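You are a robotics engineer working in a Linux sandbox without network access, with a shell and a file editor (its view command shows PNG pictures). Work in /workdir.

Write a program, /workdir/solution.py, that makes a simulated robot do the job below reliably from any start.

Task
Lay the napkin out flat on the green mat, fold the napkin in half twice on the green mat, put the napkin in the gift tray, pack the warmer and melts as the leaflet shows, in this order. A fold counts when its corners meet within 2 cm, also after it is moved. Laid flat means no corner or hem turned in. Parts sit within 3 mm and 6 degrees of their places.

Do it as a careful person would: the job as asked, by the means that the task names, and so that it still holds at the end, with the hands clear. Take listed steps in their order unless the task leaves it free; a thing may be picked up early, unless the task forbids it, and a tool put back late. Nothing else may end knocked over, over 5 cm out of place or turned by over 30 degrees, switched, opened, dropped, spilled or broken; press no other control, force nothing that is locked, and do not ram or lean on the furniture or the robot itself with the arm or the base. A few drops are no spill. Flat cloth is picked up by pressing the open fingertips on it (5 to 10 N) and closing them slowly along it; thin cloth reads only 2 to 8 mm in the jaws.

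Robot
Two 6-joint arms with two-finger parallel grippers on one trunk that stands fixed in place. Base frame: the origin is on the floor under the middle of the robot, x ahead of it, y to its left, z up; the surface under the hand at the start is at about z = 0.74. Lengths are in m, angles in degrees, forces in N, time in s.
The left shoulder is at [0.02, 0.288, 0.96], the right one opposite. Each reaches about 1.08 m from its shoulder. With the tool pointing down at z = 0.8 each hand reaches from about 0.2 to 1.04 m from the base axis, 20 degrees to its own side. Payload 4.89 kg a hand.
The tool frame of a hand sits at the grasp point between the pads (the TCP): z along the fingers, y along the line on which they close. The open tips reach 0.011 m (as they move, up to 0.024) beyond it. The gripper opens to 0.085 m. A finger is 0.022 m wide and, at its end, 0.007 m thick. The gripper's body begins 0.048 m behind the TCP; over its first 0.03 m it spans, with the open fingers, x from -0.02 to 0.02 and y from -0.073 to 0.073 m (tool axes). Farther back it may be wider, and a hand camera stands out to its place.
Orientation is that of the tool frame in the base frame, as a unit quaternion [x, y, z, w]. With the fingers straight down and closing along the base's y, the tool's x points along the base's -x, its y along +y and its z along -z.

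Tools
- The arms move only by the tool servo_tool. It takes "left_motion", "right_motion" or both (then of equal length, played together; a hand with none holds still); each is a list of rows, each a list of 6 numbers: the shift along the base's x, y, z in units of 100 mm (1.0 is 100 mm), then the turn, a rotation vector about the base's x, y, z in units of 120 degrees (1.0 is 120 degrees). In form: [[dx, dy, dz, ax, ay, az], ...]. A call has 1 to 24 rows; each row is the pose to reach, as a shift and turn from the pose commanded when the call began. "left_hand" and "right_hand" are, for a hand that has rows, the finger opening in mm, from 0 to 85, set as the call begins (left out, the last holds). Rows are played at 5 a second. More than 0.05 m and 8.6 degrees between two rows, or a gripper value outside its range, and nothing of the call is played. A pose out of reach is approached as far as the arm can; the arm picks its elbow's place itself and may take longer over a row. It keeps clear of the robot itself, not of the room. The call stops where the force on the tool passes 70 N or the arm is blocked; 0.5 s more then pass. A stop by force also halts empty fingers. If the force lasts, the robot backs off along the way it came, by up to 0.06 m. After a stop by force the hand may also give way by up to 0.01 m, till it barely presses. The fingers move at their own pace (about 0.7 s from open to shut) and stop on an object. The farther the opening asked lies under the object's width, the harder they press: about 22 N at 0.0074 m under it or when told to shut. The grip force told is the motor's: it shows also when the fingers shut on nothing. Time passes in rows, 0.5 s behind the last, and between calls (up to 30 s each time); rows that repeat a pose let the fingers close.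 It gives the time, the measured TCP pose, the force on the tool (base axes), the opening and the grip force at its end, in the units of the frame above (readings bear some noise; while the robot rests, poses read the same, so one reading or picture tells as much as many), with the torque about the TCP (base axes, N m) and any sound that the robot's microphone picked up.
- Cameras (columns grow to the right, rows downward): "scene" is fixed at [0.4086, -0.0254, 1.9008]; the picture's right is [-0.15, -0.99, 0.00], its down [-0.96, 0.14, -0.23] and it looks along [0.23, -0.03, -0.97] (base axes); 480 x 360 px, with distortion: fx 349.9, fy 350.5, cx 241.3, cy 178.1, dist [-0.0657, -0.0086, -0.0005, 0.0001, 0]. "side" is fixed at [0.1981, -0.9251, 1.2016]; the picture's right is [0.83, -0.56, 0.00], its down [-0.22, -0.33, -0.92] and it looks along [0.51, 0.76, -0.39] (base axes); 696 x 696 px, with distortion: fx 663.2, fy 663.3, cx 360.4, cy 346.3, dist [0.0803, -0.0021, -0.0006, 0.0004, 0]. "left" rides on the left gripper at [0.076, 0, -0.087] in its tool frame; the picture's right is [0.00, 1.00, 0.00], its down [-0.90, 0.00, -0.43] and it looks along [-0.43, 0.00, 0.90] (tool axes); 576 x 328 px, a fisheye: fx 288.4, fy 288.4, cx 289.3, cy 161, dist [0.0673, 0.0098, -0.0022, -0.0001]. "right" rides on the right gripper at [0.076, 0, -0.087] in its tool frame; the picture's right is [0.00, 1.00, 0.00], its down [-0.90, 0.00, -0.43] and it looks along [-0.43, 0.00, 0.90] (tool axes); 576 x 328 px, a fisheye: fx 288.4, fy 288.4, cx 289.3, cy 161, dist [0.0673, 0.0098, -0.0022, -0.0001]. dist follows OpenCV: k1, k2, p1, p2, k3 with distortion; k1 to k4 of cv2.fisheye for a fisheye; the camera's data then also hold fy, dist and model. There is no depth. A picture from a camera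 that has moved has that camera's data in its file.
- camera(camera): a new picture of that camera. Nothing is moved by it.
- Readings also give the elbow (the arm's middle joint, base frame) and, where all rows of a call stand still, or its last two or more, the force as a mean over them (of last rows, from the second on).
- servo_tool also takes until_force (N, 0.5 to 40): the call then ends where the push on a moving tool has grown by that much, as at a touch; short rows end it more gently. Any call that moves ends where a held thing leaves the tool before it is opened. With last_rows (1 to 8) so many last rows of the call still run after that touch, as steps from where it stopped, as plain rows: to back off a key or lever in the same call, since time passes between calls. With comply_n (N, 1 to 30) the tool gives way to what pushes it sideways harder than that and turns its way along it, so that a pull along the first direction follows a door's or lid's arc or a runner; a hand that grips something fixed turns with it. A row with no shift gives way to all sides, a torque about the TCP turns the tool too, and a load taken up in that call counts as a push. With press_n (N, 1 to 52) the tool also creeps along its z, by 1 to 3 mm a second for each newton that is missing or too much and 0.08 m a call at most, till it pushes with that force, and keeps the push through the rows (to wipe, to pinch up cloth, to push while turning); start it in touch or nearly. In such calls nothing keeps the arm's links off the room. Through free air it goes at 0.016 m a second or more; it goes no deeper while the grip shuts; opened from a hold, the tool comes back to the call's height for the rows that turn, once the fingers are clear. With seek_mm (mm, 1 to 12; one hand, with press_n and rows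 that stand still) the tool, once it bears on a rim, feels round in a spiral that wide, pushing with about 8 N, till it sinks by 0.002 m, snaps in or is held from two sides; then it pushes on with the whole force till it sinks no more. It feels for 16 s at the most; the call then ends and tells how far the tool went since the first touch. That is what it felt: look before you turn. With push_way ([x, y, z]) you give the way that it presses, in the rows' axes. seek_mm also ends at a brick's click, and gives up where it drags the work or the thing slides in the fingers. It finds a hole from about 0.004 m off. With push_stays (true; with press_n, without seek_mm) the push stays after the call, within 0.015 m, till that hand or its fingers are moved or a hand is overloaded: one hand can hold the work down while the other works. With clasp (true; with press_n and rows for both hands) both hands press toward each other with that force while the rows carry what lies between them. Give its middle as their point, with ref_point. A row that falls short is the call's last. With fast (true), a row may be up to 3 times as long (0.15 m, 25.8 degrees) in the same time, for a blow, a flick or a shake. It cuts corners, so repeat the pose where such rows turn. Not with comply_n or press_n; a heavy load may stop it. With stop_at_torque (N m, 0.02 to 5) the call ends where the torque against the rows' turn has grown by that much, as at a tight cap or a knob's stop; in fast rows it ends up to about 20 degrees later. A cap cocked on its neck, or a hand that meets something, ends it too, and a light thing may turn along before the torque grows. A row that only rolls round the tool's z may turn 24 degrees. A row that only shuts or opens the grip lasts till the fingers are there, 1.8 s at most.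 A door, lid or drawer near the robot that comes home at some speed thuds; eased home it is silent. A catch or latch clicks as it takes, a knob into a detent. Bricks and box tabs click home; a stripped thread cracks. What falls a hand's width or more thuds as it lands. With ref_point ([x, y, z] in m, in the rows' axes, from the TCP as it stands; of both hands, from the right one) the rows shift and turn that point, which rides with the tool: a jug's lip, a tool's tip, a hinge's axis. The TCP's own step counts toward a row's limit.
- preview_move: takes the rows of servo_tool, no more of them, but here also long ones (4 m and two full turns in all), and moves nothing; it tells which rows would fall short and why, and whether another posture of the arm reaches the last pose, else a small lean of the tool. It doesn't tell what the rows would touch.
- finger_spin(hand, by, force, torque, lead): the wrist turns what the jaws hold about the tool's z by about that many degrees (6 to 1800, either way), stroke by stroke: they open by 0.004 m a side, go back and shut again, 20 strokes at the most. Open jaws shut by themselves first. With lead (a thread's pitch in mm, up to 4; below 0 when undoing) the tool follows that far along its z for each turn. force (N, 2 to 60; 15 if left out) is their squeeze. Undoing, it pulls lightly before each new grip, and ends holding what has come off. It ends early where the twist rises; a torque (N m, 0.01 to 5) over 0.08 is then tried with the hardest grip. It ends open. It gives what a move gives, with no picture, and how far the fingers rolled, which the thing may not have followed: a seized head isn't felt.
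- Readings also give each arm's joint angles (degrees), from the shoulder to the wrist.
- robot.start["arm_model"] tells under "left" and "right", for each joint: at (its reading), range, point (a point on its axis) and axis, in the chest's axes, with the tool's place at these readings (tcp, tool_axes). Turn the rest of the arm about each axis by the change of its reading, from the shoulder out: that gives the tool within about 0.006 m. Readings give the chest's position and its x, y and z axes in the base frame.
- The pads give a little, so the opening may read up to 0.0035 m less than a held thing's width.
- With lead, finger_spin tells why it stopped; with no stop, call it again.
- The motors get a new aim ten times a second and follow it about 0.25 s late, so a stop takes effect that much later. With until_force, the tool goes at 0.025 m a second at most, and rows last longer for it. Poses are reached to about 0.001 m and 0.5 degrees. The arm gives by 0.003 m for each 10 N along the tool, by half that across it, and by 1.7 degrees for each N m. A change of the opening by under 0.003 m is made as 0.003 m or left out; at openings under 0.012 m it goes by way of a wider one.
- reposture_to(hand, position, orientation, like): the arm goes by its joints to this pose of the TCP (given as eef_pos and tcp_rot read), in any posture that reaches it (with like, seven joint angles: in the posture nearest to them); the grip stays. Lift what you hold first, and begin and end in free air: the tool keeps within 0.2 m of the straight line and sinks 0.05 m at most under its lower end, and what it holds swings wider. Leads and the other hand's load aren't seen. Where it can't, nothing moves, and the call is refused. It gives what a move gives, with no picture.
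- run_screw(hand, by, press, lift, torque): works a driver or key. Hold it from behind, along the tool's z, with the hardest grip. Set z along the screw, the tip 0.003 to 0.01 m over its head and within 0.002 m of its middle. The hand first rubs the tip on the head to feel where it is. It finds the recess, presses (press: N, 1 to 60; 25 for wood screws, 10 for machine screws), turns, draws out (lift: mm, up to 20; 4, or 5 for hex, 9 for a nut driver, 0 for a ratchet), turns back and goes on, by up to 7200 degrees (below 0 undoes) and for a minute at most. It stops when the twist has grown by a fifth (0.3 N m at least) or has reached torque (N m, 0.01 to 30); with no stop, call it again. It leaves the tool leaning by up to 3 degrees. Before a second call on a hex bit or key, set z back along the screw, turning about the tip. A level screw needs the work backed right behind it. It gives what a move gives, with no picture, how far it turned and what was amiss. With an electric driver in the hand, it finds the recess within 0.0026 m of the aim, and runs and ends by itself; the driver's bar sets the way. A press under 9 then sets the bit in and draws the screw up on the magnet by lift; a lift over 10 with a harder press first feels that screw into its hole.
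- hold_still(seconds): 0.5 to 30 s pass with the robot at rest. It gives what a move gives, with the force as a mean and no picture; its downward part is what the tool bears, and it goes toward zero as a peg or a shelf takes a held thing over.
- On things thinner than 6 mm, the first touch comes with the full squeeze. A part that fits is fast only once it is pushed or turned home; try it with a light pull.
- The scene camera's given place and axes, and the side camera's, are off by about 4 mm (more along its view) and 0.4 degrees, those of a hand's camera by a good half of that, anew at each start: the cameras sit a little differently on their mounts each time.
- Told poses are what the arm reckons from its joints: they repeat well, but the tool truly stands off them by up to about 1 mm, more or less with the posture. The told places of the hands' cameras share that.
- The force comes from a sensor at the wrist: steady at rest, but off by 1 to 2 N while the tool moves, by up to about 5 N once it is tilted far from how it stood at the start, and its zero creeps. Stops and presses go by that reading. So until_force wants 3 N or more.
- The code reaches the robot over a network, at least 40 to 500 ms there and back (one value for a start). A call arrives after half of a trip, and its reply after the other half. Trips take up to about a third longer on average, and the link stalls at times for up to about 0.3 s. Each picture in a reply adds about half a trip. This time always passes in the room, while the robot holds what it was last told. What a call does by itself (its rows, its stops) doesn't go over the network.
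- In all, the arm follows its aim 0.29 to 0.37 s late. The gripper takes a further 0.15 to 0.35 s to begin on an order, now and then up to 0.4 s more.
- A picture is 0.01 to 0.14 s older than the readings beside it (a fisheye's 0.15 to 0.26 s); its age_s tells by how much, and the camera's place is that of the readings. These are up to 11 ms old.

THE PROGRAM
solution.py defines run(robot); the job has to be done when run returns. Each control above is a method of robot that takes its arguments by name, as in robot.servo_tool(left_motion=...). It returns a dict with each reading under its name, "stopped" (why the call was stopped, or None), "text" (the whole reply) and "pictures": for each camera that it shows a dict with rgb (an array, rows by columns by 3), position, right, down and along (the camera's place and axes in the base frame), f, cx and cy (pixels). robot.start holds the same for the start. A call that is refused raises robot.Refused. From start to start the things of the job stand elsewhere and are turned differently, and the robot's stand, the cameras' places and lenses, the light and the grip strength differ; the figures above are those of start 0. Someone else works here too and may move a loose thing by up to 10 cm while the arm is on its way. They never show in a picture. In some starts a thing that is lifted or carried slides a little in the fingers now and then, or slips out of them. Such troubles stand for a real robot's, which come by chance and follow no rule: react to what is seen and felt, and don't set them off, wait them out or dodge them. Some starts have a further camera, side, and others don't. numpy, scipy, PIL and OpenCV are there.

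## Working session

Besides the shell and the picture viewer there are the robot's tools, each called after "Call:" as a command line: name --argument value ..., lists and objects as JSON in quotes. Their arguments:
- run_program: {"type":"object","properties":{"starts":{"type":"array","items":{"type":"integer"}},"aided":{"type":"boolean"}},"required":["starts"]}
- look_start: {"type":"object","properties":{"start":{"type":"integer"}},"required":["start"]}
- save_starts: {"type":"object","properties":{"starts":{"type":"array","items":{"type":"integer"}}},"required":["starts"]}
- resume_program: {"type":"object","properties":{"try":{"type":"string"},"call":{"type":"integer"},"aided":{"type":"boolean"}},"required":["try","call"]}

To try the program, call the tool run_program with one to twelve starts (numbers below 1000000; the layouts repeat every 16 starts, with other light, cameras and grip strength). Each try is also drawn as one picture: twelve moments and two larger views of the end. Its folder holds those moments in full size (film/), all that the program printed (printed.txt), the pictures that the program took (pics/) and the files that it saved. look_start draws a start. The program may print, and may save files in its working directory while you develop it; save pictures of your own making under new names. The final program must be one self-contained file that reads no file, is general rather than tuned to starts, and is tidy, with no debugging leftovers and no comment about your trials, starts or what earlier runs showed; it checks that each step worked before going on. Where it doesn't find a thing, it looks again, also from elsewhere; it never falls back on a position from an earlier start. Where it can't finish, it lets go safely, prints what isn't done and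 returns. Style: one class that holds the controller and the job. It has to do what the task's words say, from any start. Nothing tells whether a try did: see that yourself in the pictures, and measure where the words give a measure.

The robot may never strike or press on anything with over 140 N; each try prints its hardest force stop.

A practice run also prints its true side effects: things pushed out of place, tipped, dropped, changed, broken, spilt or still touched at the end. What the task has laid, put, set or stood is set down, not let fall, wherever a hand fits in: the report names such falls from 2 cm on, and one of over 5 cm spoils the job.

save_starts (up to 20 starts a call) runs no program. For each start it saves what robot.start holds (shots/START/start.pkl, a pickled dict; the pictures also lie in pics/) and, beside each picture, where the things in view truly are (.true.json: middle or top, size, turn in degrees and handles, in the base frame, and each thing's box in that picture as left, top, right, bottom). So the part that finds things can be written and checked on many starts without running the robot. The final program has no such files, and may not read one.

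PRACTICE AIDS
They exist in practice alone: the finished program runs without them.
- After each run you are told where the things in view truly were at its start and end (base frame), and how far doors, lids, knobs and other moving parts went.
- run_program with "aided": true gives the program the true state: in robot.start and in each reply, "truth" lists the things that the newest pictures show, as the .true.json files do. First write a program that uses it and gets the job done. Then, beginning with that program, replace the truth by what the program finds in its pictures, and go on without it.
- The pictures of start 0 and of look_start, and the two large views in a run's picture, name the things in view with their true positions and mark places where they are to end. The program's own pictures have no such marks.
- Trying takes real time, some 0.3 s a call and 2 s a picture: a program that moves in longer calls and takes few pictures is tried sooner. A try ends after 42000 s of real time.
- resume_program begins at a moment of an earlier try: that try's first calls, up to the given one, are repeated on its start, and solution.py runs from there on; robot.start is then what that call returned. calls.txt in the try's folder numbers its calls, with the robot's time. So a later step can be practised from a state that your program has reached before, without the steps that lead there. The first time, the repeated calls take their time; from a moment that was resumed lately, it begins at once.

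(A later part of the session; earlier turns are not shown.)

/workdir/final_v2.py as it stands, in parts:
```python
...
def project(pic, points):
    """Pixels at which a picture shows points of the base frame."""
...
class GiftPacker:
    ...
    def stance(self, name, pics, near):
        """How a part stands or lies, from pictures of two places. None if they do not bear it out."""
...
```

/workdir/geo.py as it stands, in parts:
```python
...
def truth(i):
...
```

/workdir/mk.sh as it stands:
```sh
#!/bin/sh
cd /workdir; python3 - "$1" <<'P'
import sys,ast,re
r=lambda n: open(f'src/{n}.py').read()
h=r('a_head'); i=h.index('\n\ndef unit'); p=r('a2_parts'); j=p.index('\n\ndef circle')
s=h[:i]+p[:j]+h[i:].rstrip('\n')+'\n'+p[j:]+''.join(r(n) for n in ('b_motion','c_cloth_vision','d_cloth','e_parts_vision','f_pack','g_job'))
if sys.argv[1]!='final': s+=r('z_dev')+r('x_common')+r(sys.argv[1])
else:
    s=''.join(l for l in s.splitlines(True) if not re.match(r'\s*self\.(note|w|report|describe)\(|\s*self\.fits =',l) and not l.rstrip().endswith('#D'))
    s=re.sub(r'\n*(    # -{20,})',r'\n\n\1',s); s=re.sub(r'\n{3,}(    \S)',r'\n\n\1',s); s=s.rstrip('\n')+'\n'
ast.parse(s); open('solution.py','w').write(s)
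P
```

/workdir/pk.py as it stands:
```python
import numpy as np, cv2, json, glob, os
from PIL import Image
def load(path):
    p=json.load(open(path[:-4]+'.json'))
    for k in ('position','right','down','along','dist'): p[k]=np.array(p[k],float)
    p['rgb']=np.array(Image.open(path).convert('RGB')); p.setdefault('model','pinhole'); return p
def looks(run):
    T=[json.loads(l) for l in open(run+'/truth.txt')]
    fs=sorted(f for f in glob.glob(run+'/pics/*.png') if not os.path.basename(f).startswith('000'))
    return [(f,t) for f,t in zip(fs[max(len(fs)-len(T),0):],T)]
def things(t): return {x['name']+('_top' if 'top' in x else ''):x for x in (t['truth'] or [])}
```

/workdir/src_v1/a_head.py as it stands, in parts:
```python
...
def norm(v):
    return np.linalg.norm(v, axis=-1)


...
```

Call:
run_program --starts '[201,202,203,204,205,206,207,208,209,210,211,212]' --aided true

```text
start 201: the program crashed; ended at 352 s after 223 calls; force stops 0; side effects: none; picture: runs/063_start201/film.png
truly, at the start (base frame, m): napkin middle [0.748, 0.209, 0.764], its own corners [[0.652, 0.206, 0.741], [0.734, 0.134, 0.741], [0.696, 0.156, 0.769], [0.799, 0.336, 0.741]], 19% lying open; green mat top [0.798, 0.248, 0.74], turned -90.0 degrees; gift tray top [0.685, -0.107, 0.758], turned -90.0 degrees; beeswax tealight middle [0.638, -0.277, 0.764], turned -90.0 degrees; melt warmer middle [0.846, -0.275, 0.781], turned -178.0 degrees; warmer dish middle [0.794, -0.404, 0.762], turned 107.0 degrees; pink wax melt middle [0.723, -0.251, 0.762], turned 107.0 degrees; green wax melt middle [0.884, -0.372, 0.762], turned 4.0 degrees; orange wax melt middle [0.764, -0.299, 0.762], turned -89.0 degrees; purple wax melt middle [0.678, -0.355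, 0.762], turned -94.0 degrees; red wax melt middle [0.589, -0.447, 0.762], turned 141.0 degrees; gift board middle [0.736, -0.222, 0.746], turned -90.0 degrees; gift tray middle [0.732, -0.107, 0.765], turned -90.0 degrees
truly, at the end (base frame, m): napkin middle [0.748, 0.209, 0.764], its own corners [[0.652, 0.206, 0.741], [0.734, 0.134, 0.741], [0.696, 0.156, 0.769], [0.799, 0.336, 0.741]], 19% lying open; green mat top [0.798, 0.248, 0.74], turned -90.0 degrees; gift tray top [0.685, -0.107, 0.758], turned -90.0 degrees; beeswax tealight middle [0.836, -0.052, 0.77], turned -90.0 degrees; melt warmer middle [0.837, -0.052, 0.794], turned -178.0 degrees; warmer dish middle [0.837, -0.052, 0.826], turned 106.0 degrees; pink wax melt middle [0.811, -0.127, 0.775], turned -142.0 degrees; green wax melt middle [0.812, -0.179, 0.775], turned 4.0 degrees; orange wax melt middle [0.862, -0.127, 0.775], turned -114.0 degrees; purple wax melt middle [0.863, -0.179, 0.775], turned -93.0 degrees; red wax melt middle [0.837, -0.053, 0.836], turned 144.0 degrees; gift board middle [0.736, -0.222, 0.746], turned -90.0 degrees; gift tray middle [0.732, -0.107, 0.765], turned -90.0 degrees
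Traceback (most recent call last):
  File "solution.py", line 1828, in run
    raise SystemError('parts-only experiment')
SystemError: parts-only experiment

start 202: the program crashed; ended at 320 s after 211 calls; force stops 0; side effects: none; picture: runs/063_start202/film.png
truly, at the start (base frame, m): napkin middle [0.718, 0.178, 0.764], its own corners [[0.618, 0.176, 0.749], [0.705, 0.099, 0.741], [0.67, 0.14, 0.78], [0.78, 0.305, 0.749]], 20% lying open; green mat top [0.748, 0.148, 0.74], turned -90.0 degrees; gift tray top [0.635, -0.207, 0.758], turned -90.0 degrees; beeswax tealight middle [0.623, -0.403, 0.764], turned -13.0 degrees; melt warmer middle [0.813, -0.376, 0.781], turned -101.0 degrees; warmer dish middle [0.769, -0.497, 0.762], turned -90.0 degrees; pink wax melt middle [0.693, -0.463, 0.762], turned 23.0 degrees; green wax melt middle [0.709, -0.41, 0.762], turned 2.0 degrees; orange wax melt middle [0.609, -0.512, 0.762], turned -90.0 degrees; purple wax melt middle [0.838, -0.478, 0.762], turned 45.0 degrees; red wax melt middle [0.539, -0.519, 0.762], turned 88.0 degrees; gift board middle [0.686, -0.322, 0.746], turned -90.0 degrees; gift tray middle [0.682, -0.207, 0.765], turned -90.0 degrees
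truly, at the end (base frame, m): napkin middle [0.718, 0.178, 0.764], its own corners [[0.618, 0.176, 0.749], [0.705, 0.099, 0.741], [0.67, 0.14, 0.78], [0.78, 0.305, 0.749]], 20% lying open; green mat top [0.748, 0.148, 0.74], turned -90.0 degrees; gift tray top [0.633, -0.209, 0.758], turned -90.0 degrees; beeswax tealight middle [0.785, -0.154, 0.77], turned -14.0 degrees; melt warmer middle [0.785, -0.155, 0.794], turned -101.0 degrees; warmer dish middle [0.786, -0.155, 0.826], turned -90.0 degrees; pink wax melt middle [0.76, -0.229, 0.775], turned 53.0 degrees; green wax melt middle [0.759, -0.281, 0.775], turned 13.0 degrees; orange wax melt middle [0.811, -0.23, 0.775], turned -114.0 degrees; purple wax melt middle [0.81, -0.282, 0.775], turned 45.0 degrees; red wax melt middle [0.786, -0.154, 0.836], turned 88.0 degrees; gift board middle [0.686, -0.322, 0.746], turned -90.0 degrees; gift tray middle [0.68, -0.21, 0.765], turned -90.0 degrees
Traceback (most recent call last):
  File "solution.py", line 1828, in run
    raise SystemError('parts-only experiment')
SystemError: parts-only experiment

start 203: the program crashed; ended at 341 s after 211 calls; force stops 0; side effects: none; picture: runs/063_start203/film.png
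truly, at the start (base frame, m): napkin middle [0.716, 0.134, 0.76], its own corners [[0.609, 0.141, 0.744], [0.667, 0.072, 0.741], [0.692, 0.065, 0.757], [0.815, 0.228, 0.757]], 25% lying open; green mat top [0.748, 0.148, 0.74], turned -90.0 degrees; gift tray top [0.635, -0.207, 0.758], turned -90.0 degrees; beeswax tealight middle [0.635, -0.355, 0.764], turned -84.0 degrees; melt warmer middle [0.769, -0.397, 0.781], turned -90.0 degrees; warmer dish middle [0.75, -0.494, 0.762], turned 36.0 degrees; pink wax melt middle [0.679, -0.512, 0.762], turned -90.0 degrees; green wax melt middle [0.834, -0.436, 0.762], turned -124.0 degrees; orange wax melt middle [0.598, -0.448, 0.762], turned -60.0 degrees; purple wax melt middle [0.676, -0.42, 0.762], turned 25.0 degrees; red wax melt middle [0.53, -0.396, 0.762], turned -110.0 degrees; gift board middle [0.686, -0.322, 0.746], turned -90.0 degrees; gift tray middle [0.682, -0.207, 0.765], turned -90.0 degrees
truly, at the end (base frame, m): napkin middle [0.716, 0.134, 0.76], its own corners [[0.609, 0.141, 0.744], [0.667, 0.072, 0.741], [0.692, 0.065, 0.757], [0.815, 0.228, 0.757]], 25% lying open; green mat top [0.748, 0.148, 0.74], turned -90.0 degrees; gift tray top [0.633, -0.209, 0.758], turned -90.0 degrees; beeswax tealight middle [0.786, -0.154, 0.77], turned -5.0 degrees; melt warmer middle [0.786, -0.154, 0.794], turned -89.0 degrees; warmer dish middle [0.786, -0.153, 0.826], turned 37.0 degrees; pink wax melt middle [0.76, -0.229, 0.775], turned -60.0 degrees; green wax melt middle [0.76, -0.281, 0.775], turned -124.0 degrees; orange wax melt middle [0.811, -0.229, 0.775], turned -85.0 degrees; purple wax melt middle [0.811, -0.281, 0.775], turned 25.0 degrees; red wax melt middle [0.786, -0.153, 0.836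], turned -110.0 degrees; gift board middle [0.686, -0.322, 0.746], turned -90.0 degrees; gift tray middle [0.681, -0.209, 0.765], turned -90.0 degrees
Traceback (most recent call last):
  File "solution.py", line 1828, in run
    raise SystemError('parts-only experiment')
SystemError: parts-only experiment

start 204: the program crashed; ended at 362 s after 210 calls; force stops 0; side effects: none; picture: runs/063_start204/film.png
truly, at the start (base frame, m): napkin middle [0.615, 0.292, 0.763], its own corners [[0.543, 0.35, 0.743], [0.581, 0.238, 0.741], [0.591, 0.274, 0.801], [0.759, 0.303, 0.741]], 23% lying open; green mat top [0.598, 0.248, 0.74], turned -90.0 degrees; gift tray top [0.485, -0.107, 0.758], turned -90.0 degrees; beeswax tealight middle [0.69, -0.369, 0.764], turned 170.0 degrees; melt warmer middle [0.619, -0.297, 0.781], turned -90.0 degrees; warmer dish middle [0.619, -0.397, 0.762], turned -90.0 degrees; pink wax melt middle [0.468, -0.327, 0.762], turned 128.0 degrees; green wax melt middle [0.448, -0.381, 0.762], turned -81.0 degrees; orange wax melt middle [0.531, -0.4, 0.762], turned -59.0 degrees; purple wax melt middle [0.523, -0.324, 0.762], turned 85.0 degrees; red wax melt middle [0.398, -0.4, 0.762], turned -180.0 degrees; gift leaflet middle [0.88, -0.136, 0.873], turned -99.0 degrees; gift board middle [0.536, -0.222, 0.746], turned -90.0 degrees; gift tray middle [0.532, -0.107, 0.765], turned -90.0 degrees; blue t-shirt middle [0.727, -0.597, 0.775], its own corners (two of the hem, then the upper outer ends) [[0.646, -0.592, 0.742], [0.722, -0.574, 0.741], [0.743, -0.695, 0.741], [0.666, -0.524, 0.743]], the middle of its top edge [0.819, -0.65, 0.742], 17% lying open
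truly, at the end (base frame, m): napkin middle [0.615, 0.292, 0.763], its own corners [[0.543, 0.35, 0.743], [0.581, 0.238, 0.741], [0.591, 0.274, 0.801], [0.759, 0.303, 0.741]], 23% lying open; green mat top [0.598, 0.248, 0.74], turned -90.0 degrees; gift tray top [0.481, -0.109, 0.758], turned -90.0 degrees; beeswax tealight middle [0.634, -0.056, 0.77], turned 170.0 degrees; melt warmer middle [0.634, -0.054, 0.794], turned -83.0 degrees; warmer dish middle [0.634, -0.055, 0.826], turned -90.0 degrees; pink wax melt middle [0.608, -0.131, 0.775], turned 158.0 degrees; green wax melt middle [0.607, -0.183, 0.775], turned -82.0 degrees; orange wax melt middle [0.659, -0.131, 0.775], turned -83.0 degrees; purple wax melt middle [0.659, -0.183, 0.775], turned 84.0 degrees; red wax melt middle [0.634, -0.056, 0.836], turned -180.0 degrees; gift board middle [0.536, -0.222, 0.746], turned -90.0 degrees; gift tray middle [0.529, -0.109, 0.765], turned -90.0 degrees
Traceback (most recent call last):
  File "solution.py", line 1828, in run
    raise SystemError('parts-only experiment')
SystemError: parts-only experiment

start 205: the program crashed; ended at 338 s after 211 calls; force stops 0; side effects: none; picture: runs/063_start205/film.png
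truly, at the start (base frame, m): napkin middle [0.689, 0.273, 0.763], its own corners [[0.604, 0.328, 0.741], [0.645, 0.228, 0.741], [0.636, 0.258, 0.799], [0.771, 0.376, 0.746]], 20% lying open; green mat top [0.648, 0.248, 0.74], turned -90.0 degrees; gift tray top [0.535, -0.107, 0.758], turned -90.0 degrees; beeswax tealight middle [0.488, -0.277, 0.764], turned -90.0 degrees; melt warmer middle [0.703, -0.271, 0.781], turned -6.0 degrees; warmer dish middle [0.703, -0.367, 0.762], turned -3.0 degrees; pink wax melt middle [0.567, -0.411, 0.762], turned -168.0 degrees; green wax melt middle [0.577, -0.257, 0.762], turned 31.0 degrees; orange wax melt middle [0.529, -0.353, 0.762], turned 114.0 degrees; purple wax melt middle [0.589, -0.332, 0.762], turned -41.0 degrees; red wax melt middle [0.43, -0.429, 0.762], turned -139.0 degrees; gift tray middle [0.582, -0.107, 0.765], turned -90.0 degrees; gift board middle [0.586, -0.222, 0.746], turned -90.0 degrees
truly, at the end (base frame, m): napkin middle [0.689, 0.273, 0.763], its own corners [[0.604, 0.328, 0.741], [0.645, 0.228, 0.741], [0.636, 0.258, 0.799], [0.771, 0.376, 0.746]], 20% lying open; green mat top [0.648, 0.248, 0.74], turned -90.0 degrees; gift tray top [0.533, -0.11, 0.758], turned -91.0 degrees; beeswax tealight middle [0.686, -0.059, 0.77], turned -91.0 degrees; melt warmer middle [0.686, -0.057, 0.794], turned 43.0 degrees; warmer dish middle [0.687, -0.057, 0.826], turned -3.0 degrees; pink wax melt middle [0.66, -0.133, 0.775], turned -138.0 degrees; green wax melt middle [0.658, -0.184, 0.775], turned 112.0 degrees; orange wax melt middle [0.711, -0.135, 0.775], turned 89.0 degrees; purple wax melt middle [0.709, -0.187, 0.775], turned -41.0 degrees; red wax melt middle [0.687, -0.057,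 0.836], turned -139.0 degrees; gift board middle [0.586, -0.222, 0.746], turned -90.0 degrees; gift tray middle [0.58, -0.111, 0.765], turned -91.0 degrees
Traceback (most recent call last):
  File "solution.py", line 1828, in run
    raise SystemError('parts-only experiment')
SystemError: parts-only experiment

start 206: the program crashed; ended at 368 s after 224 calls; force stops 0; side effects: none; picture: runs/063_start206/film.png
truly, at the start (base frame, m): napkin middle [0.635, 0.229, 0.765], its own corners [[0.542, 0.235, 0.741], [0.607, 0.173, 0.741], [0.592, 0.174, 0.741], [0.672, 0.349, 0.753]], 17% lying open; gift tray top [0.585, -0.107, 0.758], turned -90.0 degrees; beeswax tealight middle [0.539, -0.277, 0.764], turned -90.0 degrees; melt warmer middle [0.708, -0.28, 0.781], turned 44.0 degrees; warmer dish middle [0.719, -0.397, 0.762], turned -90.0 degrees; pink wax melt middle [0.629, -0.412, 0.762], turned -90.0 degrees; green wax melt middle [0.61, -0.288, 0.762], turned 123.0 degrees; orange wax melt middle [0.559, -0.412, 0.762], turned -90.0 degrees; purple wax melt middle [0.629, -0.342, 0.762], turned -90.0 degrees; red wax melt middle [0.492, -0.46, 0.762], turned 130.0 degrees; gift tray middle [0.632, -0.107, 0.765], turned -90.0 degrees; gift board middle [0.636, -0.222, 0.746], turned -90.0 degrees; gift leaflet middle [0.982, -0.174, 0.873], turned -89.0 degrees
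truly, at the end (base frame, m): napkin middle [0.635, 0.229, 0.765], its own corners [[0.542, 0.235, 0.741], [0.607, 0.173, 0.741], [0.592, 0.174, 0.741], [0.672, 0.349, 0.753]], 17% lying open; gift tray top [0.584, -0.107, 0.758], turned -90.0 degrees; beeswax tealight middle [0.736, -0.052, 0.77], turned -90.0 degrees; melt warmer middle [0.735, -0.052, 0.794], turned 44.0 degrees; warmer dish middle [0.736, -0.053, 0.826], turned -90.0 degrees; pink wax melt middle [0.71, -0.128, 0.775], turned -54.0 degrees; green wax melt middle [0.711, -0.18, 0.775], turned 123.0 degrees; orange wax melt middle [0.762, -0.128, 0.775], turned -113.0 degrees; purple wax melt middle [0.762, -0.18, 0.775], turned -90.0 degrees; red wax melt middle [0.737, -0.053, 0.836], turned 132.0 degrees; gift board middle [0.636, -0.222, 0.746], turned -90.0 degrees; gift tray middle [0.631, -0.107, 0.765], turned -90.0 degrees
Traceback (most recent call last):
  File "solution.py", line 1828, in run
    raise SystemError('parts-only experiment')
SystemError: parts-only experiment

start 207: the program crashed; ended at 365 s after 210 calls; force stops 0; side effects: none; picture: runs/063_start207/film.png
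truly, at the start (base frame, m): napkin middle [0.735, 0.15, 0.761], its own corners [[0.647, 0.212, 0.747], [0.703, 0.104, 0.741], [0.697, 0.116, 0.783], [0.866, 0.132, 0.741]], 22% lying open; green mat top [0.798, 0.148, 0.74], turned -90.0 degrees; gift tray top [0.685, -0.207, 0.758], turned -90.0 degrees; beeswax tealight middle [0.638, -0.377, 0.764], turned -90.0 degrees; melt warmer middle [0.834, -0.372, 0.781], turned 168.0 degrees; warmer dish middle [0.864, -0.462, 0.762], turned -171.0 degrees; pink wax melt middle [0.709, -0.499, 0.762], turned -124.0 degrees; green wax melt middle [0.689, -0.368, 0.762], turned 110.0 degrees; orange wax melt middle [0.669, -0.428, 0.762], turned -171.0 degrees; purple wax melt middle [0.8, -0.509, 0.762], turned -5.0 degrees; red wax melt middle [0.613, -0.497, 0.762], turned -94.0 degrees; gift board middle [0.736, -0.322, 0.746], turned -90.0 degrees; gift tray middle [0.732, -0.207, 0.765], turned -90.0 degrees
truly, at the end (base frame, m): napkin middle [0.735, 0.15, 0.761], its own corners [[0.647, 0.212, 0.747], [0.703, 0.104, 0.741], [0.697, 0.116, 0.783], [0.866, 0.132, 0.741]], 22% lying open; green mat top [0.798, 0.148, 0.74], turned -90.0 degrees; gift tray top [0.684, -0.208, 0.758], turned -90.0 degrees; beeswax tealight middle [0.836, -0.153, 0.77], turned -90.0 degrees; melt warmer middle [0.836, -0.153, 0.794], turned 165.0 degrees; warmer dish middle [0.836, -0.152, 0.826], turned -171.0 degrees; pink wax melt middle [0.811, -0.228, 0.775], turned -88.0 degrees; green wax melt middle [0.81, -0.28, 0.775], turned 110.0 degrees; orange wax melt middle [0.861, -0.228, 0.775], turned 164.0 degrees; purple wax melt middle [0.861, -0.28, 0.775], turned -5.0 degrees; red wax melt middle [0.837, -0.152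, 0.836], turned -94.0 degrees; gift board middle [0.736, -0.322, 0.746], turned -90.0 degrees; gift tray middle [0.731, -0.208, 0.765], turned -90.0 degrees
Traceback (most recent call last):
  File "solution.py", line 1828, in run
    raise SystemError('parts-only experiment')
SystemError: parts-only experiment

start 208: the program crashed; ended at 359 s after 209 calls; force stops 0; side effects: none; picture: runs/063_start208/film.png
truly, at the start (base frame, m): napkin middle [0.656, 0.025, 0.761], its own corners [[0.571, 0.098, 0.744], [0.616, -0.027, 0.741], [0.626, 0.018, 0.798], [0.782, -0.001, 0.741]], 22% lying open; green mat top [0.698, 0.098, 0.74], turned -90.0 degrees; gift tray top [0.585, -0.257, 0.758], turned -90.0 degrees; beeswax tealight middle [0.576, -0.491, 0.764], turned 82.0 degrees; melt warmer middle [0.647, -0.421, 0.781], turned 72.0 degrees; warmer dish middle [0.765, -0.538, 0.762], turned 105.0 degrees; pink wax melt middle [0.69, -0.522, 0.762], turned -168.0 degrees; green wax melt middle [0.548, -0.424, 0.762], turned -122.0 degrees; orange wax melt middle [0.72, -0.461, 0.762], turned 161.0 degrees; purple wax melt middle [0.635, -0.543, 0.762], turned 88.0 degrees; red wax melt middle [0.494, -0.531, 0.762], turned -80.0 degrees; gift tray middle [0.632, -0.257, 0.765], turned -90.0 degrees; gift board middle [0.636, -0.372, 0.746], turned -90.0 degrees; gift leaflet middle [0.97, -0.304, 0.873], turned -92.0 degrees
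truly, at the end (base frame, m): napkin middle [0.656, 0.025, 0.761], its own corners [[0.571, 0.098, 0.744], [0.616, -0.027, 0.741], [0.626, 0.018, 0.798], [0.782, -0.001, 0.741]], 22% lying open; green mat top [0.698, 0.098, 0.74], turned -90.0 degrees; gift tray top [0.585, -0.257, 0.758], turned -90.0 degrees; beeswax tealight middle [0.737, -0.201, 0.77], turned 83.0 degrees; melt warmer middle [0.737, -0.201, 0.794], turned 72.0 degrees; warmer dish middle [0.737, -0.2, 0.826], turned 106.0 degrees; pink wax melt middle [0.712, -0.276, 0.775], turned -138.0 degrees; green wax melt middle [0.712, -0.328, 0.775], turned -122.0 degrees; orange wax melt middle [0.762, -0.276, 0.775], turned 135.0 degrees; purple wax melt middle [0.763, -0.328, 0.775], turned 87.0 degrees; red wax melt middle [0.737, -0.2, 0.836], turned -80.0 degrees; gift board middle [0.636, -0.372, 0.746], turned -90.0 degrees; gift tray middle [0.632, -0.257, 0.765], turned -90.0 degrees
Traceback (most recent call last):
  File "solution.py", line 1828, in run
    raise SystemError('parts-only experiment')
SystemError: parts-only experiment

start 209: the program crashed; ended at 359 s after 209 calls; force stops 0; side effects: none; picture: runs/063_start209/film.png
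truly, at the start (base frame, m): napkin middle [0.806, 0.08, 0.762], its own corners [[0.712, 0.128, 0.741], [0.775, 0.023, 0.741], [0.767, 0.044, 0.778], [0.95, 0.137, 0.741]], 23% lying open; green mat top [0.798, 0.148, 0.74], turned -90.0 degrees; gift tray top [0.685, -0.207, 0.758], turned -90.0 degrees; beeswax tealight middle [0.638, -0.377, 0.764], turned -90.0 degrees; melt warmer middle [0.819, -0.397, 0.781], turned -90.0 degrees; warmer dish middle [0.833, -0.477, 0.762], turned -19.0 degrees; pink wax melt middle [0.881, -0.359, 0.762], turned -55.0 degrees; green wax melt middle [0.729, -0.372, 0.762], turned -90.0 degrees; orange wax melt middle [0.659, -0.512, 0.762], turned -90.0 degrees; purple wax melt middle [0.691, -0.423, 0.762], turned -19.0 degrees; red wax melt middle [0.569, -0.381, 0.762], turned 104.0 degrees; gift board middle [0.736, -0.322, 0.746], turned -90.0 degrees; gift tray middle [0.732, -0.207, 0.765], turned -90.0 degrees
truly, at the end (base frame, m): napkin middle [0.806, 0.08, 0.762], its own corners [[0.712, 0.128, 0.741], [0.775, 0.023, 0.741], [0.767, 0.044, 0.778], [0.95, 0.137, 0.741]], 23% lying open; green mat top [0.798, 0.148, 0.74], turned -90.0 degrees; gift tray top [0.685, -0.207, 0.758], turned -90.0 degrees; beeswax tealight middle [0.836, -0.152, 0.77], turned -90.0 degrees; melt warmer middle [0.836, -0.152, 0.794], turned -89.0 degrees; warmer dish middle [0.836, -0.153, 0.826], turned -18.0 degrees; pink wax melt middle [0.811, -0.227, 0.775], turned 26.0 degrees; green wax melt middle [0.811, -0.279, 0.775], turned -90.0 degrees; orange wax melt middle [0.862, -0.228, 0.775], turned -115.0 degrees; purple wax melt middle [0.862, -0.279, 0.775], turned -18.0 degrees; red wax melt middle [0.837, -0.153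, 0.836], turned 104.0 degrees; gift board middle [0.736, -0.322, 0.746], turned -90.0 degrees; gift tray middle [0.732, -0.207, 0.765], turned -90.0 degrees
Traceback (most recent call last):
  File "solution.py", line 1828, in run
    raise SystemError('parts-only experiment')
SystemError: parts-only experiment

start 210: the program crashed; ended at 400 s after 244 calls; force stops 0; side effects: none; picture: runs/063_start210/film.png
truly, at the start (base frame, m): napkin middle [0.761, 0.14, 0.761], its own corners [[0.679, 0.17, 0.745], [0.72, 0.074, 0.741], [0.725, 0.111, 0.758], [0.794, 0.216, 0.764]], 20% lying open; green mat top [0.748, 0.148, 0.74], turned -90.0 degrees; gift tray top [0.635, -0.207, 0.758], turned -90.0 degrees; beeswax tealight middle [0.589, -0.36, 0.764], turned 40.0 degrees; melt warmer middle [0.769, -0.397, 0.781], turned -90.0 degrees; warmer dish middle [0.769, -0.497, 0.762], turned -90.0 degrees; pink wax melt middle [0.615, -0.508, 0.762], turned -89.0 degrees; green wax melt middle [0.832, -0.412, 0.762], turned 6.0 degrees; orange wax melt middle [0.605, -0.455, 0.762], turned 112.0 degrees; purple wax melt middle [0.646, -0.381, 0.762], turned -4.0 degrees; red wax melt middle [0.568, -0.589, 0.755], turned -4.0 degrees; gift tray middle [0.682, -0.207, 0.765], turned -90.0 degrees; gift board middle [0.686, -0.322, 0.746], turned -90.0 degrees
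truly, at the end (base frame, m): napkin middle [0.761, 0.14, 0.761], its own corners [[0.679, 0.17, 0.745], [0.72, 0.074, 0.741], [0.725, 0.111, 0.758], [0.794, 0.216, 0.764]], 20% lying open; green mat top [0.748, 0.148, 0.74], turned -90.0 degrees; gift tray top [0.631, -0.208, 0.758], turned -90.0 degrees; beeswax tealight middle [0.783, -0.154, 0.77], turned 114.0 degrees; melt warmer middle [0.784, -0.153, 0.794], turned -81.0 degrees; warmer dish middle [0.784, -0.153, 0.826], turned -90.0 degrees; pink wax melt middle [0.758, -0.228, 0.775], turned -47.0 degrees; green wax melt middle [0.758, -0.281, 0.775], turned 6.0 degrees; orange wax melt middle [0.809, -0.229, 0.775], turned 76.0 degrees; purple wax melt middle [0.808, -0.28, 0.775], turned -4.0 degrees; red wax melt middle [0.785, -0.154, 0.836], turned -50.0 degrees; gift board middle [0.686, -0.322, 0.746], turned -90.0 degrees; gift tray middle [0.679, -0.208, 0.765], turned -90.0 degrees
Traceback (most recent call last):
  File "solution.py", line 1828, in run
    raise SystemError('parts-only experiment')
SystemError: parts-only experiment

start 211: the program crashed; ended at 326 s after 227 calls; force stops 0; side effects: none; picture: runs/063_start211/film.png
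truly, at the start (base frame, m): napkin middle [0.622, 0.118, 0.765], its own corners [[0.561, 0.192, 0.753], [0.588, 0.094, 0.741], [0.559, 0.118, 0.771], [0.707, 0.107, 0.779]], 17% lying open; green mat top [0.648, 0.098, 0.74], turned -90.0 degrees; gift tray top [0.535, -0.257, 0.758], turned -90.0 degrees; beeswax tealight middle [0.502, -0.446, 0.764], turned -140.0 degrees; melt warmer middle [0.709, -0.466, 0.781], turned 17.0 degrees; warmer dish middle [0.624, -0.527, 0.762], turned -170.0 degrees; pink wax melt middle [0.557, -0.549, 0.762], turned -90.0 degrees; green wax melt middle [0.639, -0.448, 0.762], turned -47.0 degrees; orange wax melt middle [0.536, -0.502, 0.762], turned 97.0 degrees; purple wax melt middle [0.575, -0.406, 0.762], turned 141.0 degrees; red wax melt middle [0.449, -0.53, 0.762], turned -137.0 degrees; gift tray middle [0.582, -0.257, 0.765], turned -90.0 degrees; gift board middle [0.586, -0.372, 0.746], turned -90.0 degrees
truly, at the end (base frame, m): napkin middle [0.622, 0.118, 0.765], its own corners [[0.561, 0.192, 0.753], [0.588, 0.094, 0.741], [0.559, 0.118, 0.771], [0.707, 0.107, 0.779]], 17% lying open; green mat top [0.648, 0.098, 0.74], turned -90.0 degrees; gift tray top [0.535, -0.257, 0.758], turned -90.0 degrees; beeswax tealight middle [0.687, -0.202, 0.77], turned -140.0 degrees; melt warmer middle [0.687, -0.203, 0.794], turned 17.0 degrees; warmer dish middle [0.686, -0.203, 0.826], turned -167.0 degrees; pink wax melt middle [0.662, -0.278, 0.775], turned -60.0 degrees; green wax melt middle [0.662, -0.329, 0.775], turned -46.0 degrees; orange wax melt middle [0.713, -0.277, 0.775], turned 92.0 degrees; purple wax melt middle [0.712, -0.329, 0.775], turned -160.0 degrees; red wax melt middle [0.687, -0.202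, 0.836], turned -136.0 degrees; gift board middle [0.586, -0.372, 0.746], turned -90.0 degrees; gift tray middle [0.582, -0.257, 0.765], turned -90.0 degrees
Traceback (most recent call last):
  File "solution.py", line 1828, in run
    raise SystemError('parts-only experiment')
SystemError: parts-only experiment

start 212: the program crashed; ended at 392 s after 257 calls; force stops 0; side effects: none; picture: runs/063_start212/film.png
truly, at the start (base frame, m): napkin middle [0.788, 0.305, 0.762], its own corners [[0.717, 0.354, 0.748], [0.738, 0.261, 0.741], [0.724, 0.298, 0.748], [0.841, 0.342, 0.781]], 18% lying open; green mat top [0.748, 0.298, 0.74], turned -90.0 degrees; gift tray top [0.635, -0.057, 0.758], turned -90.0 degrees; beeswax tealight middle [0.588, -0.227, 0.764], turned -90.0 degrees; melt warmer middle [0.811, -0.226, 0.781], turned -159.0 degrees; warmer dish middle [0.769, -0.347, 0.762], turned -90.0 degrees; pink wax melt middle [0.679, -0.362, 0.762], turned -90.0 degrees; green wax melt middle [0.737, -0.232, 0.762], turned 13.0 degrees; orange wax melt middle [0.651, -0.298, 0.762], turned 160.0 degrees; purple wax melt middle [0.702, -0.305, 0.762], turned -172.0 degrees; red wax melt middle [0.532, -0.409, 0.762], turned 41.0 degrees; gift board middle [0.686, -0.172, 0.746], turned -90.0 degrees; gift tray middle [0.682, -0.057, 0.765], turned -90.0 degrees; gift leaflet middle [1.041, -0.185, 0.873], turned -74.0 degrees
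truly, at the end (base frame, m): napkin middle [0.788, 0.305, 0.762], its own corners [[0.717, 0.354, 0.748], [0.738, 0.261, 0.741], [0.724, 0.298, 0.748], [0.841, 0.342, 0.781]], 18% lying open; green mat top [0.748, 0.298, 0.74], turned -90.0 degrees; gift tray top [0.634, -0.057, 0.758], turned -90.0 degrees; beeswax tealight middle [0.786, -0.001, 0.77], turned -91.0 degrees; melt warmer middle [0.785, -0.002, 0.794], turned -165.0 degrees; warmer dish middle [0.786, -0.001, 0.826], turned -90.0 degrees; pink wax melt middle [0.761, -0.077, 0.775], turned -58.0 degrees; green wax melt middle [0.761, -0.128, 0.775], turned 12.0 degrees; orange wax melt middle [0.813, -0.077, 0.775], turned 135.0 degrees; purple wax melt middle [0.813, -0.129, 0.775], turned 135.0 degrees; red wax melt middle [0.788, -0.001, 0.836], turned 27.0 degrees; gift board middle [0.686, -0.172, 0.746], turned -90.0 degrees; gift tray middle [0.682, -0.057, 0.765], turned -90.0 degrees
Traceback (most recent call last):
  File "solution.py", line 1828, in run
    raise SystemError('parts-only experiment')
SystemError: parts-only experiment
```

```bash
cd /workdir && ./mk.sh final; python3 - <<'EOF'
import json,glob,numpy as np,re
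S={'beeswax tealight':(105,54.8),'melt warmer':(105,54.8),'warmer dish':(105,54.8),'red wax melt':(105,54.8),'purple wax melt':(130.4,-71.8),'orange wax melt':(130.4,-20.1),'green wax melt':(79.6,-71.8),'pink wax melt':(79.6,-20.1)}
for run in sorted(glob.glob('runs/063_start*')):
    T=[json.loads(l) for l in open(run+'/truth.txt')]
    prev=None; ev=[]; last={}
    for t in T:
        th={x['name']:x for x in t['truth'] or [] if 'centre' in x}; last.update(th)
        if 'gift tray' in th:
            c=np.array(th['gift tray']['centre'][:2])*1000
            if prev is not None and np.abs(c-prev).max()>0.5:
                n=[k.split()[0] for k in S if k in last and np.linalg.norm(np.array(last[k]['centre'][:2])*1000-c-S[k])<8]
                ev.append((t['n'],n[-1] if n else '-',(c-prev).round().tolist()))
            prev=c
    sh=re.findall(r'short (\S+)',open(run+'/log.txt').read())
    print(run[-3:],ev,'short',' '.join(sh),'| red-dish',((np.array(last['red wax melt']['centre'])-last['warmer dish']['centre'])*1000).round()[:2].tolist(),'red-seat',(np.array(last['red wax melt']['centre'][:2])*1000-prev-S['red wax melt']).round(1).tolist(), 'tilts',max(last[k]['tilt'] for k in S))
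EOF
grep -h "calib" runs/063_start20[2-5]/log.txt runs/063_start210/log.txt | cut -c1-150
```

```text
201 [] short 0.4 -0.4 0.2 0.1 -0.4 -0.1 -0.8 -0.1 | red-dish [0.0, -1.0] red-seat [0.0, -0.8] tilts 0
202 [(40, 'orange', [-1.0, -1.0]), (46, 'green', [-1.0, -2.0])] short 0.8 0.2 0.6 0.0 0.0 4.5 0.3 4.2 -0.3 0.2 | red-dish [0.0, 1.0] red-seat [1.0, 1.2] tilts 0
203 [(16, 'melt', [-1.0, -2.0])] short -0.1 4.2 -0.4 -0.8 -0.1 -0.1 5.1 -0.3 -0.3 -0.4 | red-dish [0.0, 0.0] red-seat [0.0, 1.2] tilts 0
204 [(16, 'melt', [-3.0, -3.0]), (22, 'warmer', [0.0, 1.0])] short 0.4 4.9 -1.0 0.1 0.3 0.4 0.0 0.1 0.7 | red-dish [0.0, -1.0] red-seat [0.0, -1.8] tilts 0
205 [(16, 'melt', [-1.0, -2.0]), (46, 'green', [-1.0, -2.0])] short -0.5 4.4 -0.0 0.2 -0.3 0.3 -0.3 4.6 0.4 0.3 | red-dish [0.0, 0.0] red-seat [2.0, -0.8] tilts 0
206 [(40, 'orange', [-1.0, 0.0])] short 0.5 0.3 0.3 -0.1 0.4 5.3 -0.1 1.1 0.4 | red-dish [1.0, 0.0] red-seat [1.0, -0.8] tilts 0
207 [(52, 'pink', [-1.0, -1.0])] short 0.1 0.5 -0.2 0.2 -0.3 0.0 0.3 5.1 0.0 | red-dish [1.0, 0.0] red-seat [1.0, 1.2] tilts 0
208 [] short 0.4 0.1 0.7 0.6 0.3 -0.1 -0.4 -0.1 | red-dish [0.0, 0.0] red-seat [0.0, 2.2] tilts 0
209 [] short -0.2 0.6 0.1 0.4 0.4 -0.4 0.4 0.1 | red-dish [1.0, 0.0] red-seat [0.0, -0.8] tilts 0
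210 [(16, 'melt', [-3.0, -1.0])] short 0.4 5.2 -2.7 -0.1 -0.4 4.4 -0.4 -0.2 0.5 0.3 | red-dish [1.0, -1.0] red-seat [1.0, -0.8] tilts 0
211 [] short -0.4 5.5 5.5 0.5 0.3 1.5 0.2 2.3 -0.1 | red-dish [1.0, 1.0] red-seat [0.0, 0.2] tilts 0
212 [] short 0.5 0.9 -0.2 0.5 0.1 0.1 0.5 0.0 | red-dish [2.0, 0.0] red-seat [1.0, 1.2] tilts 180
[21s c22.7] calib right [681.7, -206.0, 0.0, 0.0, 0.0, 1.3, 2.9, 0.9, 0.1, 2.5, 4.6, 1.9] 0.9367521650317487
[21s c22.7] calib right [681.3, -204.4, 0.0, 0.0, 0.0, -2.7, -1.3, -1.5, 3.4, -2.5, 0.6, -1.7] 0.9267413750401697
[22s c24.9] calib right [530.7, -107.6, 0.0, 0.0, 0.0, -1.5, 0.8, 0.3, -1.2, 3.2, 1.3, -1.0] 0.9420411123723663
[21s c23.2] calib right [581.9, -107.3, 0.0, 0.0, 0.0, -2.4, 4.5, -2.6, -1.5, -0.1, -4.8, -1.5] 0.9432078098008314
[21s c24.0] calib right [682.1, -207.4, 0.0, 0.0, 0.0, -0.7, 1.0, 0.3, 0.6, 2.7, -2.3, 0.6] 0.9394902952284093
```

```bash
cd /workdir && grep -h " P \|short\|mouth\|STOP" runs/063_start212/log.txt | grep -v TEXT | cut -c1-260 | sed -n '18,70p'; python3 - <<'EOF'
import json,glob
for run in ['runs/063_start212']:
    T=[json.loads(l) for l in open(run+'/truth.txt')]; prev={}
    for t in T:
        for x in t['truth'] or []:
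            if 'tilt' in x and abs(x['tilt']-prev.get(x['name'],0))>5: print(t['n'],x['name'],x['centre'],x['tilt'],t['right'])
            if 'tilt' in x: prev[x['name']]=x['tilt']
EOF
```

```text
[123s c122.0] mouth [-0.9  0.5] 0.83
[129s c127.2]    servo_tool {'until_force': 5, 'right_motion': 11} STOP stopped in row 11 (right hand): the force on the tool changed by as much as was asked; the commanded pose now lies on the row's line, as far along as the tool got |r [0.7865, -0.0011, 0.84
[129s c127.2] short -0.2
[139s c137.1] P dish check [786.0, -1.1, 827.0] tilt 0 [-0.7  0.1  0.5] 0.87 TRUE [0.786, -0.002, 0.826] 0 err [0.0, 0.9, 1.0]
[148s c146.8] P red melt stance [532.2, -408.1, 763.7] tilt 1 [(np.float64(0.83), 1, -61), (np.float64(0.83), 1, -62), (np.float64(0.83), 1, -68)] TRUE [0.532, -0.409, 0.762] 0 err [0.2, 0.9, 1.7]
[151s c150.7] P red melt last [532.3, -408.5, 763.7] tilt 1 0.85 TRUE [0.532, -0.409, 0.762] 0 err [0.3, 0.5, 1.7]
[159s c158.1]    servo_tool {'right_motion': 19} STOP stopped in row 14 (right hand): the held thing left the tool; the commanded pose is now the measured one |r [0.7187, -0.1216, 0.8706][-0.0, 0.0, 0.0] F[-0.3, -0.3, -0.2] w0.0204 g0.0
[171s c171.5] P red melt stance [683.8, -207.7, 765.9] tilt 1 [(np.float64(0.91), 1, 157), (np.float64(0.91), 1, 151), (np.float64(0.91), 1, 145), (np.float64(0.91), 1, 140), (np.float64(0.91), 1, 137)] TRUE [0.684, -0.208, 0.762] 180 err [-0.2, 0.3, 3.9]
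[177s c177.8] P red melt last [683.7, -207.1, 765.9] tilt 1 0.82 TRUE [0.684, -0.208, 0.762] 180 err [-0.3, 0.9, 3.9]
[188s c187.1] P red melt held [798.9, -0.7, 880.0] tilt 3 [-1.5  0.3 -1.5] TRUE [0.798, -0.001, 0.878] 179 err [0.9, 0.3, 2.0]
[188s c187.1] mouth [-0.5  0.2] 0.86
[194s c192.1]    servo_tool {'until_force': 5, 'right_motion': 12} STOP stopped in row 12 (right hand): the force on the tool changed by as much as was asked; the commanded pose now lies on the row's line, as far along as the tool got |r [0.7867, -0.0012, 0.86
[194s c192.1] short 0.5
[204s c202.2] P red melt check [788.1, -0.6, 839.8] tilt 2 [1.4 0.5 3.3] 0.85 TRUE [0.788, -0.001, 0.836] 180 err [0.1, 0.4, 3.8]
[212s c211.8] P purple melt stance [702.3, -304.3, 764.2] tilt 1 [(np.float64(0.9), 1, -126), (np.float64(0.9), 1, -130), (np.float64(0.89), 1, -110)] TRUE [0.702, -0.305, 0.762] 0 err [0.3, 0.7, 2.2]
[216s c215.3] P purple melt last [701.8, -304.3, 764.2] tilt 1 0.85 TRUE [0.702, -0.305, 0.762] 0 err [-0.2, 0.7, 2.2]
[221s c220.8]    servo_tool {'right_motion': 10} STOP stopped in row 6 (right hand): the held thing left the tool; the commanded pose is now the measured one |r [0.7554, -0.2248, 0.8247][11.0, -0.0, -0.0] F[-0.4, 0.5, -0.1] w0.0196 g0.0
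[233s c234.4] P purple melt stance [722.9, -272.8, 763.3] tilt 1 [(np.float64(0.88), 1, -128), (np.float64(0.88), 1, -132), (np.float64(0.87), 1, -124)] TRUE [0.722, -0.273, 0.762] 0 err [0.9, 0.2, 1.3]
[237s c237.6] P purple melt last [722.8, -272.9, 763.3] tilt 1 0.79 TRUE [0.722, -0.273, 0.762] 0 err [0.8, 0.1, 1.3]
[247s c245.7] P purple melt held [822.9, -126.3, 815.2] tilt 1 [-0.9  0.6 -0.2] TRUE [0.822, -0.127, 0.815] 1 err [0.9, 0.7, 0.2]
[247s c245.7] mouth [ 0.5 -0.4] 0.9
[253s c250.8]    servo_tool {'until_force': 5, 'right_motion': 12} STOP stopped in row 12 (right hand): the force on the tool changed by as much as was asked; the commanded pose now lies on the row's line, as far along as the tool got |r [0.8129, -0.1279, 0.79
[253s c250.8] short 0.1
[263s c260.9] P purple melt check [813.0, -128.6, 776.5] tilt 1 [ 0.3 -0.5  1. ] 0.69 TRUE [0.813, -0.129, 0.775] 0 err [-0.0, 0.4, 1.5]
[271s c270.3] P orange melt stance [651.4, -297.4, 763.9] tilt 1 [(np.float64(0.87), 1, -89), (np.float64(0.87), 1, -91), (np.float64(0.86), 1, -82)] TRUE [0.651, -0.298, 0.762] 0 err [0.4, 0.6, 1.9]
[275s c274.1] P orange melt last [651.2, -297.3, 763.9] tilt 1 0.86 TRUE [0.651, -0.298, 0.762] 0 err [0.2, 0.7, 1.9]
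[285s c282.4] P orange melt held [822.2, -80.7, 815.2] tilt 3 [-0.5  0.1 -0.8] TRUE [0.822, -0.081, 0.814] 0 err [0.2, 0.3, 1.2]
[285s c282.4] mouth [-0.2  0.1] 0.86
[291s c287.5]    servo_tool {'until_force': 5, 'right_motion': 12} STOP stopped in row 12 (right hand): the force on the tool changed by as much as was asked; the commanded pose now lies on the row's line, as far along as the tool got |r [0.8129, -0.0767, 0.80
[291s c287.5] short 0.1
[300s c297.0] P orange melt check [813.3, -76.4, 776.4] tilt 1 [ 0.9 -0.1  0.9] 0.71 TRUE [0.813, -0.077, 0.775] 0 err [0.3, 0.6, 1.4]
[310s c306.6] P green melt stance [737.5, -231.5, 763.4] tilt 0 [(np.float64(0.89), 1, 175), (np.float64(0.89), 0, 173), (np.float64(0.89), 0, 140)] TRUE [0.737, -0.232, 0.762] 0 err [0.5, 0.5, 1.4]
[313s c310.6] P green melt last [737.5, -231.3, 763.4] tilt 0 0.83 TRUE [0.737, -0.232, 0.762] 0 err [0.5, 0.7, 1.4]
[322s c317.8] P green melt held [771.0, -127.5, 815.0] tilt 1 [ 0.1  0.3 -0.6] TRUE [0.771, -0.128, 0.814] 1 err [-0.0, 0.5, 1.0]
[322s c317.8] mouth [-0.2 -0. ] 0.8
[328s c322.8]    servo_tool {'until_force': 5, 'right_motion': 12} STOP stopped in row 12 (right hand): the force on the tool changed by as much as was asked; the commanded pose now lies on the row's line, as far along as the tool got |r [0.7617, -0.1284, 0.79
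[328s c322.8] short 0.5
[337s c332.4] P green melt check [761.1, -127.8, 776.2] tilt 1 [-0.4  0.3  0.7] 0.71 TRUE [0.761, -0.128, 0.775] 0 err [0.1, 0.2, 1.2]
[345s c341.9] P pink melt stance [678.9, -361.4, 763.8] tilt 0 [(np.float64(0.84), 1, -145), (np.float64(0.84), 0, -135), (np.float64(0.84), 0, -136)] TRUE [0.678, -0.362, 0.762] 0 err [0.9, 0.6, 1.8]
[350s c345.8] P pink melt last [678.9, -361.4, 763.8] tilt 0 0.0 TRUE [0.606, -0.336, 0.762] 0 err [72.9, -25.4, 1.8]
[361s c359.3] P pink melt stance [606.1, -335.0, 763.7] tilt 1 [(np.float64(0.85), 1, -103), (np.float64(0.85), 1, -120), (np.float64(0.84), 1, -129)] TRUE [0.606, -0.336, 0.762] 0 err [0.1, 1.0, 1.7]
[365s c363.2] P pink melt last [605.9, -334.7, 763.7] tilt 1 0.79 TRUE [0.606, -0.336, 0.762] 0 err [-0.1, 1.3, 1.7]
[375s c372.5] P pink melt held [769.8, -71.7, 834.7] tilt 1 [ 0.6 -0.2 -2.5] TRUE [0.77, -0.072, 0.832] 1 err [-0.2, 0.3, 2.7]
[375s c372.5] mouth [-0.2  0.3] 0.9
[381s c377.7]    servo_tool {'until_force': 5, 'right_motion': 12} STOP stopped in row 12 (right hand): the force on the tool changed by as much as was asked; the commanded pose now lies on the row's line, as far along as the tool got |r [0.7617, -0.0761, 0.79
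[381s c377.7] short 0.0
[391s c388.6] P pink melt check [761.3, -76.0, 776.4] tilt 2 [0.  0.1 0.9] 0.7 TRUE [0.761, -0.077, 0.775] 0 err [0.3, 1.0, 1.4]
27 red wax melt [0.684, -0.208, 0.762] 180 [[0.7187, -0.1215, 0.8585, -39.87809583361904, -0.10772884930994449, 0.03908035916456498], 0.0853]
```

```bash
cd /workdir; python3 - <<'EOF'
import json,glob,re,os,numpy as np,cv2
import final_v2 as S
from pk import load,things
def looks(run):
    T=[json.loads(l) for l in open(run+'/truth.txt')]
    fs=sorted((f for f in glob.glob(run+'/pics/*.png') if not os.path.basename(f).startswith('000')),key=lambda f:int(os.path.basename(f).split('_')[0]))
    return list(zip(fs[max(len(fs)-len(T),0):],T))
L=looks('runs/063_start212'); tiles=[]
for i in (23,24,25,26,27,28,29,30,31,32,33):
    f,t=L[i]; pic=load(f); x=things(t)['red wax melt' if i<32 else 'purple wax melt']
    u,v=S.project(pic,np.array(x['centre'])).astype(int)
    im=np.pad(pic['rgb'],((40,40),(40,40),(0,0)))[v:v+80,u:u+80]
    im=cv2.resize(im,(240,240),interpolation=cv2.INTER_CUBIC); cv2.putText(im,f"{t['n']} t{x['tilt']}",(3,20),0,0.7,(255,255,255),2); tiles.append(im)
tiles.append(tiles[0]*0)
cv2.imwrite('v/flip.png',np.vstack([np.hstack(tiles[:6]),np.hstack(tiles[6:])])[...,::-1])
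for what in ('stance','check'):
  for n in ('red melt','purple melt','orange melt','green melt','pink melt','dish','tealight','warmer'):
    z=[]
    for run in glob.glob('runs/063_start*')+glob.glob('runs/056_start*')+glob.glob('runs/037_start*'):
        for l in open(run+'/log.txt'):
            m=re.search(rf'P {n} {what} \[.*?, .*?, (.*?)\] tilt (\d+).*TRUE \[.*?, .*?, (.*?)\] (\d+)',l)
            if m and int(m[4])<3: z.append(float(m[1])-1000*float(m[3]))
    print(what,n,len(z),np.round(np.percentile(z,[0,10,50,90,100]),1))
print()
for run in sorted(glob.glob('runs/063_start*')+glob.glob('runs/056_start*')+glob.glob('runs/037_start*')+glob.glob('runs/029_start*')):
    ls=open(run+'/log.txt').read().split('\n'); o=[]
    for i,l in enumerate(ls):
        if 'STOP' in l and 'held thing left' in l:
            nxt=next((k for k in ls[i:i+60] if ' stance ' in k),None)
            if nxt: o.append(re.sub(r'.*P (.*?) stance.*TRUE \[.*?, .*?, (.*?)\] (\d+).*',r'\1 z\2 t\3',nxt)[:40])
    if o: print(run[5:],o)
EOF
```

```text
stance red melt 31 [1.  1.3 1.7 2.2 2.3]
stance purple melt 34 [1.2 1.3 1.7 2.2 2.4]
stance orange melt 30 [1.3 1.6 2.1 2.4 2.6]
stance green melt 32 [0.6 1.3 1.7 2.  2.4]
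stance pink melt 32 [1.4 1.7 2.  2.4 2.9]
stance dish 32 [0.7 0.9 1.3 1.9 2. ]
stance tealight 32 [-3.2 -2.9 -2.6 -2.2 -2. ]
stance warmer 31 [-0.4 -0.2  0.   0.3  0.5]
check red melt 29 [0.9 1.1 1.5 1.7 1.9]
check purple melt 30 [0.8 1.1 1.4 1.8 2.2]
check orange melt 30 [0.9 1.1 1.6 2.  2.3]
check green melt 30 [0.5 0.8 1.3 1.8 1.9]
check pink melt 30 [0.9 1.3 1.6 2.  2.3]
check dish 30 [0.9 1.  1.3 1.6 1.8]
check tealight 30 [-2.9 -2.8 -2.2 -1.7 -1.5]
check warmer 30 [-0.4  0.   0.4  0.6  1. ]

029_start21 ['tealight z0.784 t0']
029_start4 ['warmer z0.781 t0', 'warmer z0.781 t0']
029_start7 ['tealight z0.776 t21']
029_start9 ['warmer z0.781 t0']
037_start75 ['dish z0.762 t0']
056_start118 ['green melt z0.762 t0']
063_start206 ['green melt z0.775 t0']
063_start210 ['pink melt z0.762 t0']
063_start211 ['purple melt z0.782 t0']
063_start212 ['red melt z0.762 t180', 'purple melt z0.762 t0']
```

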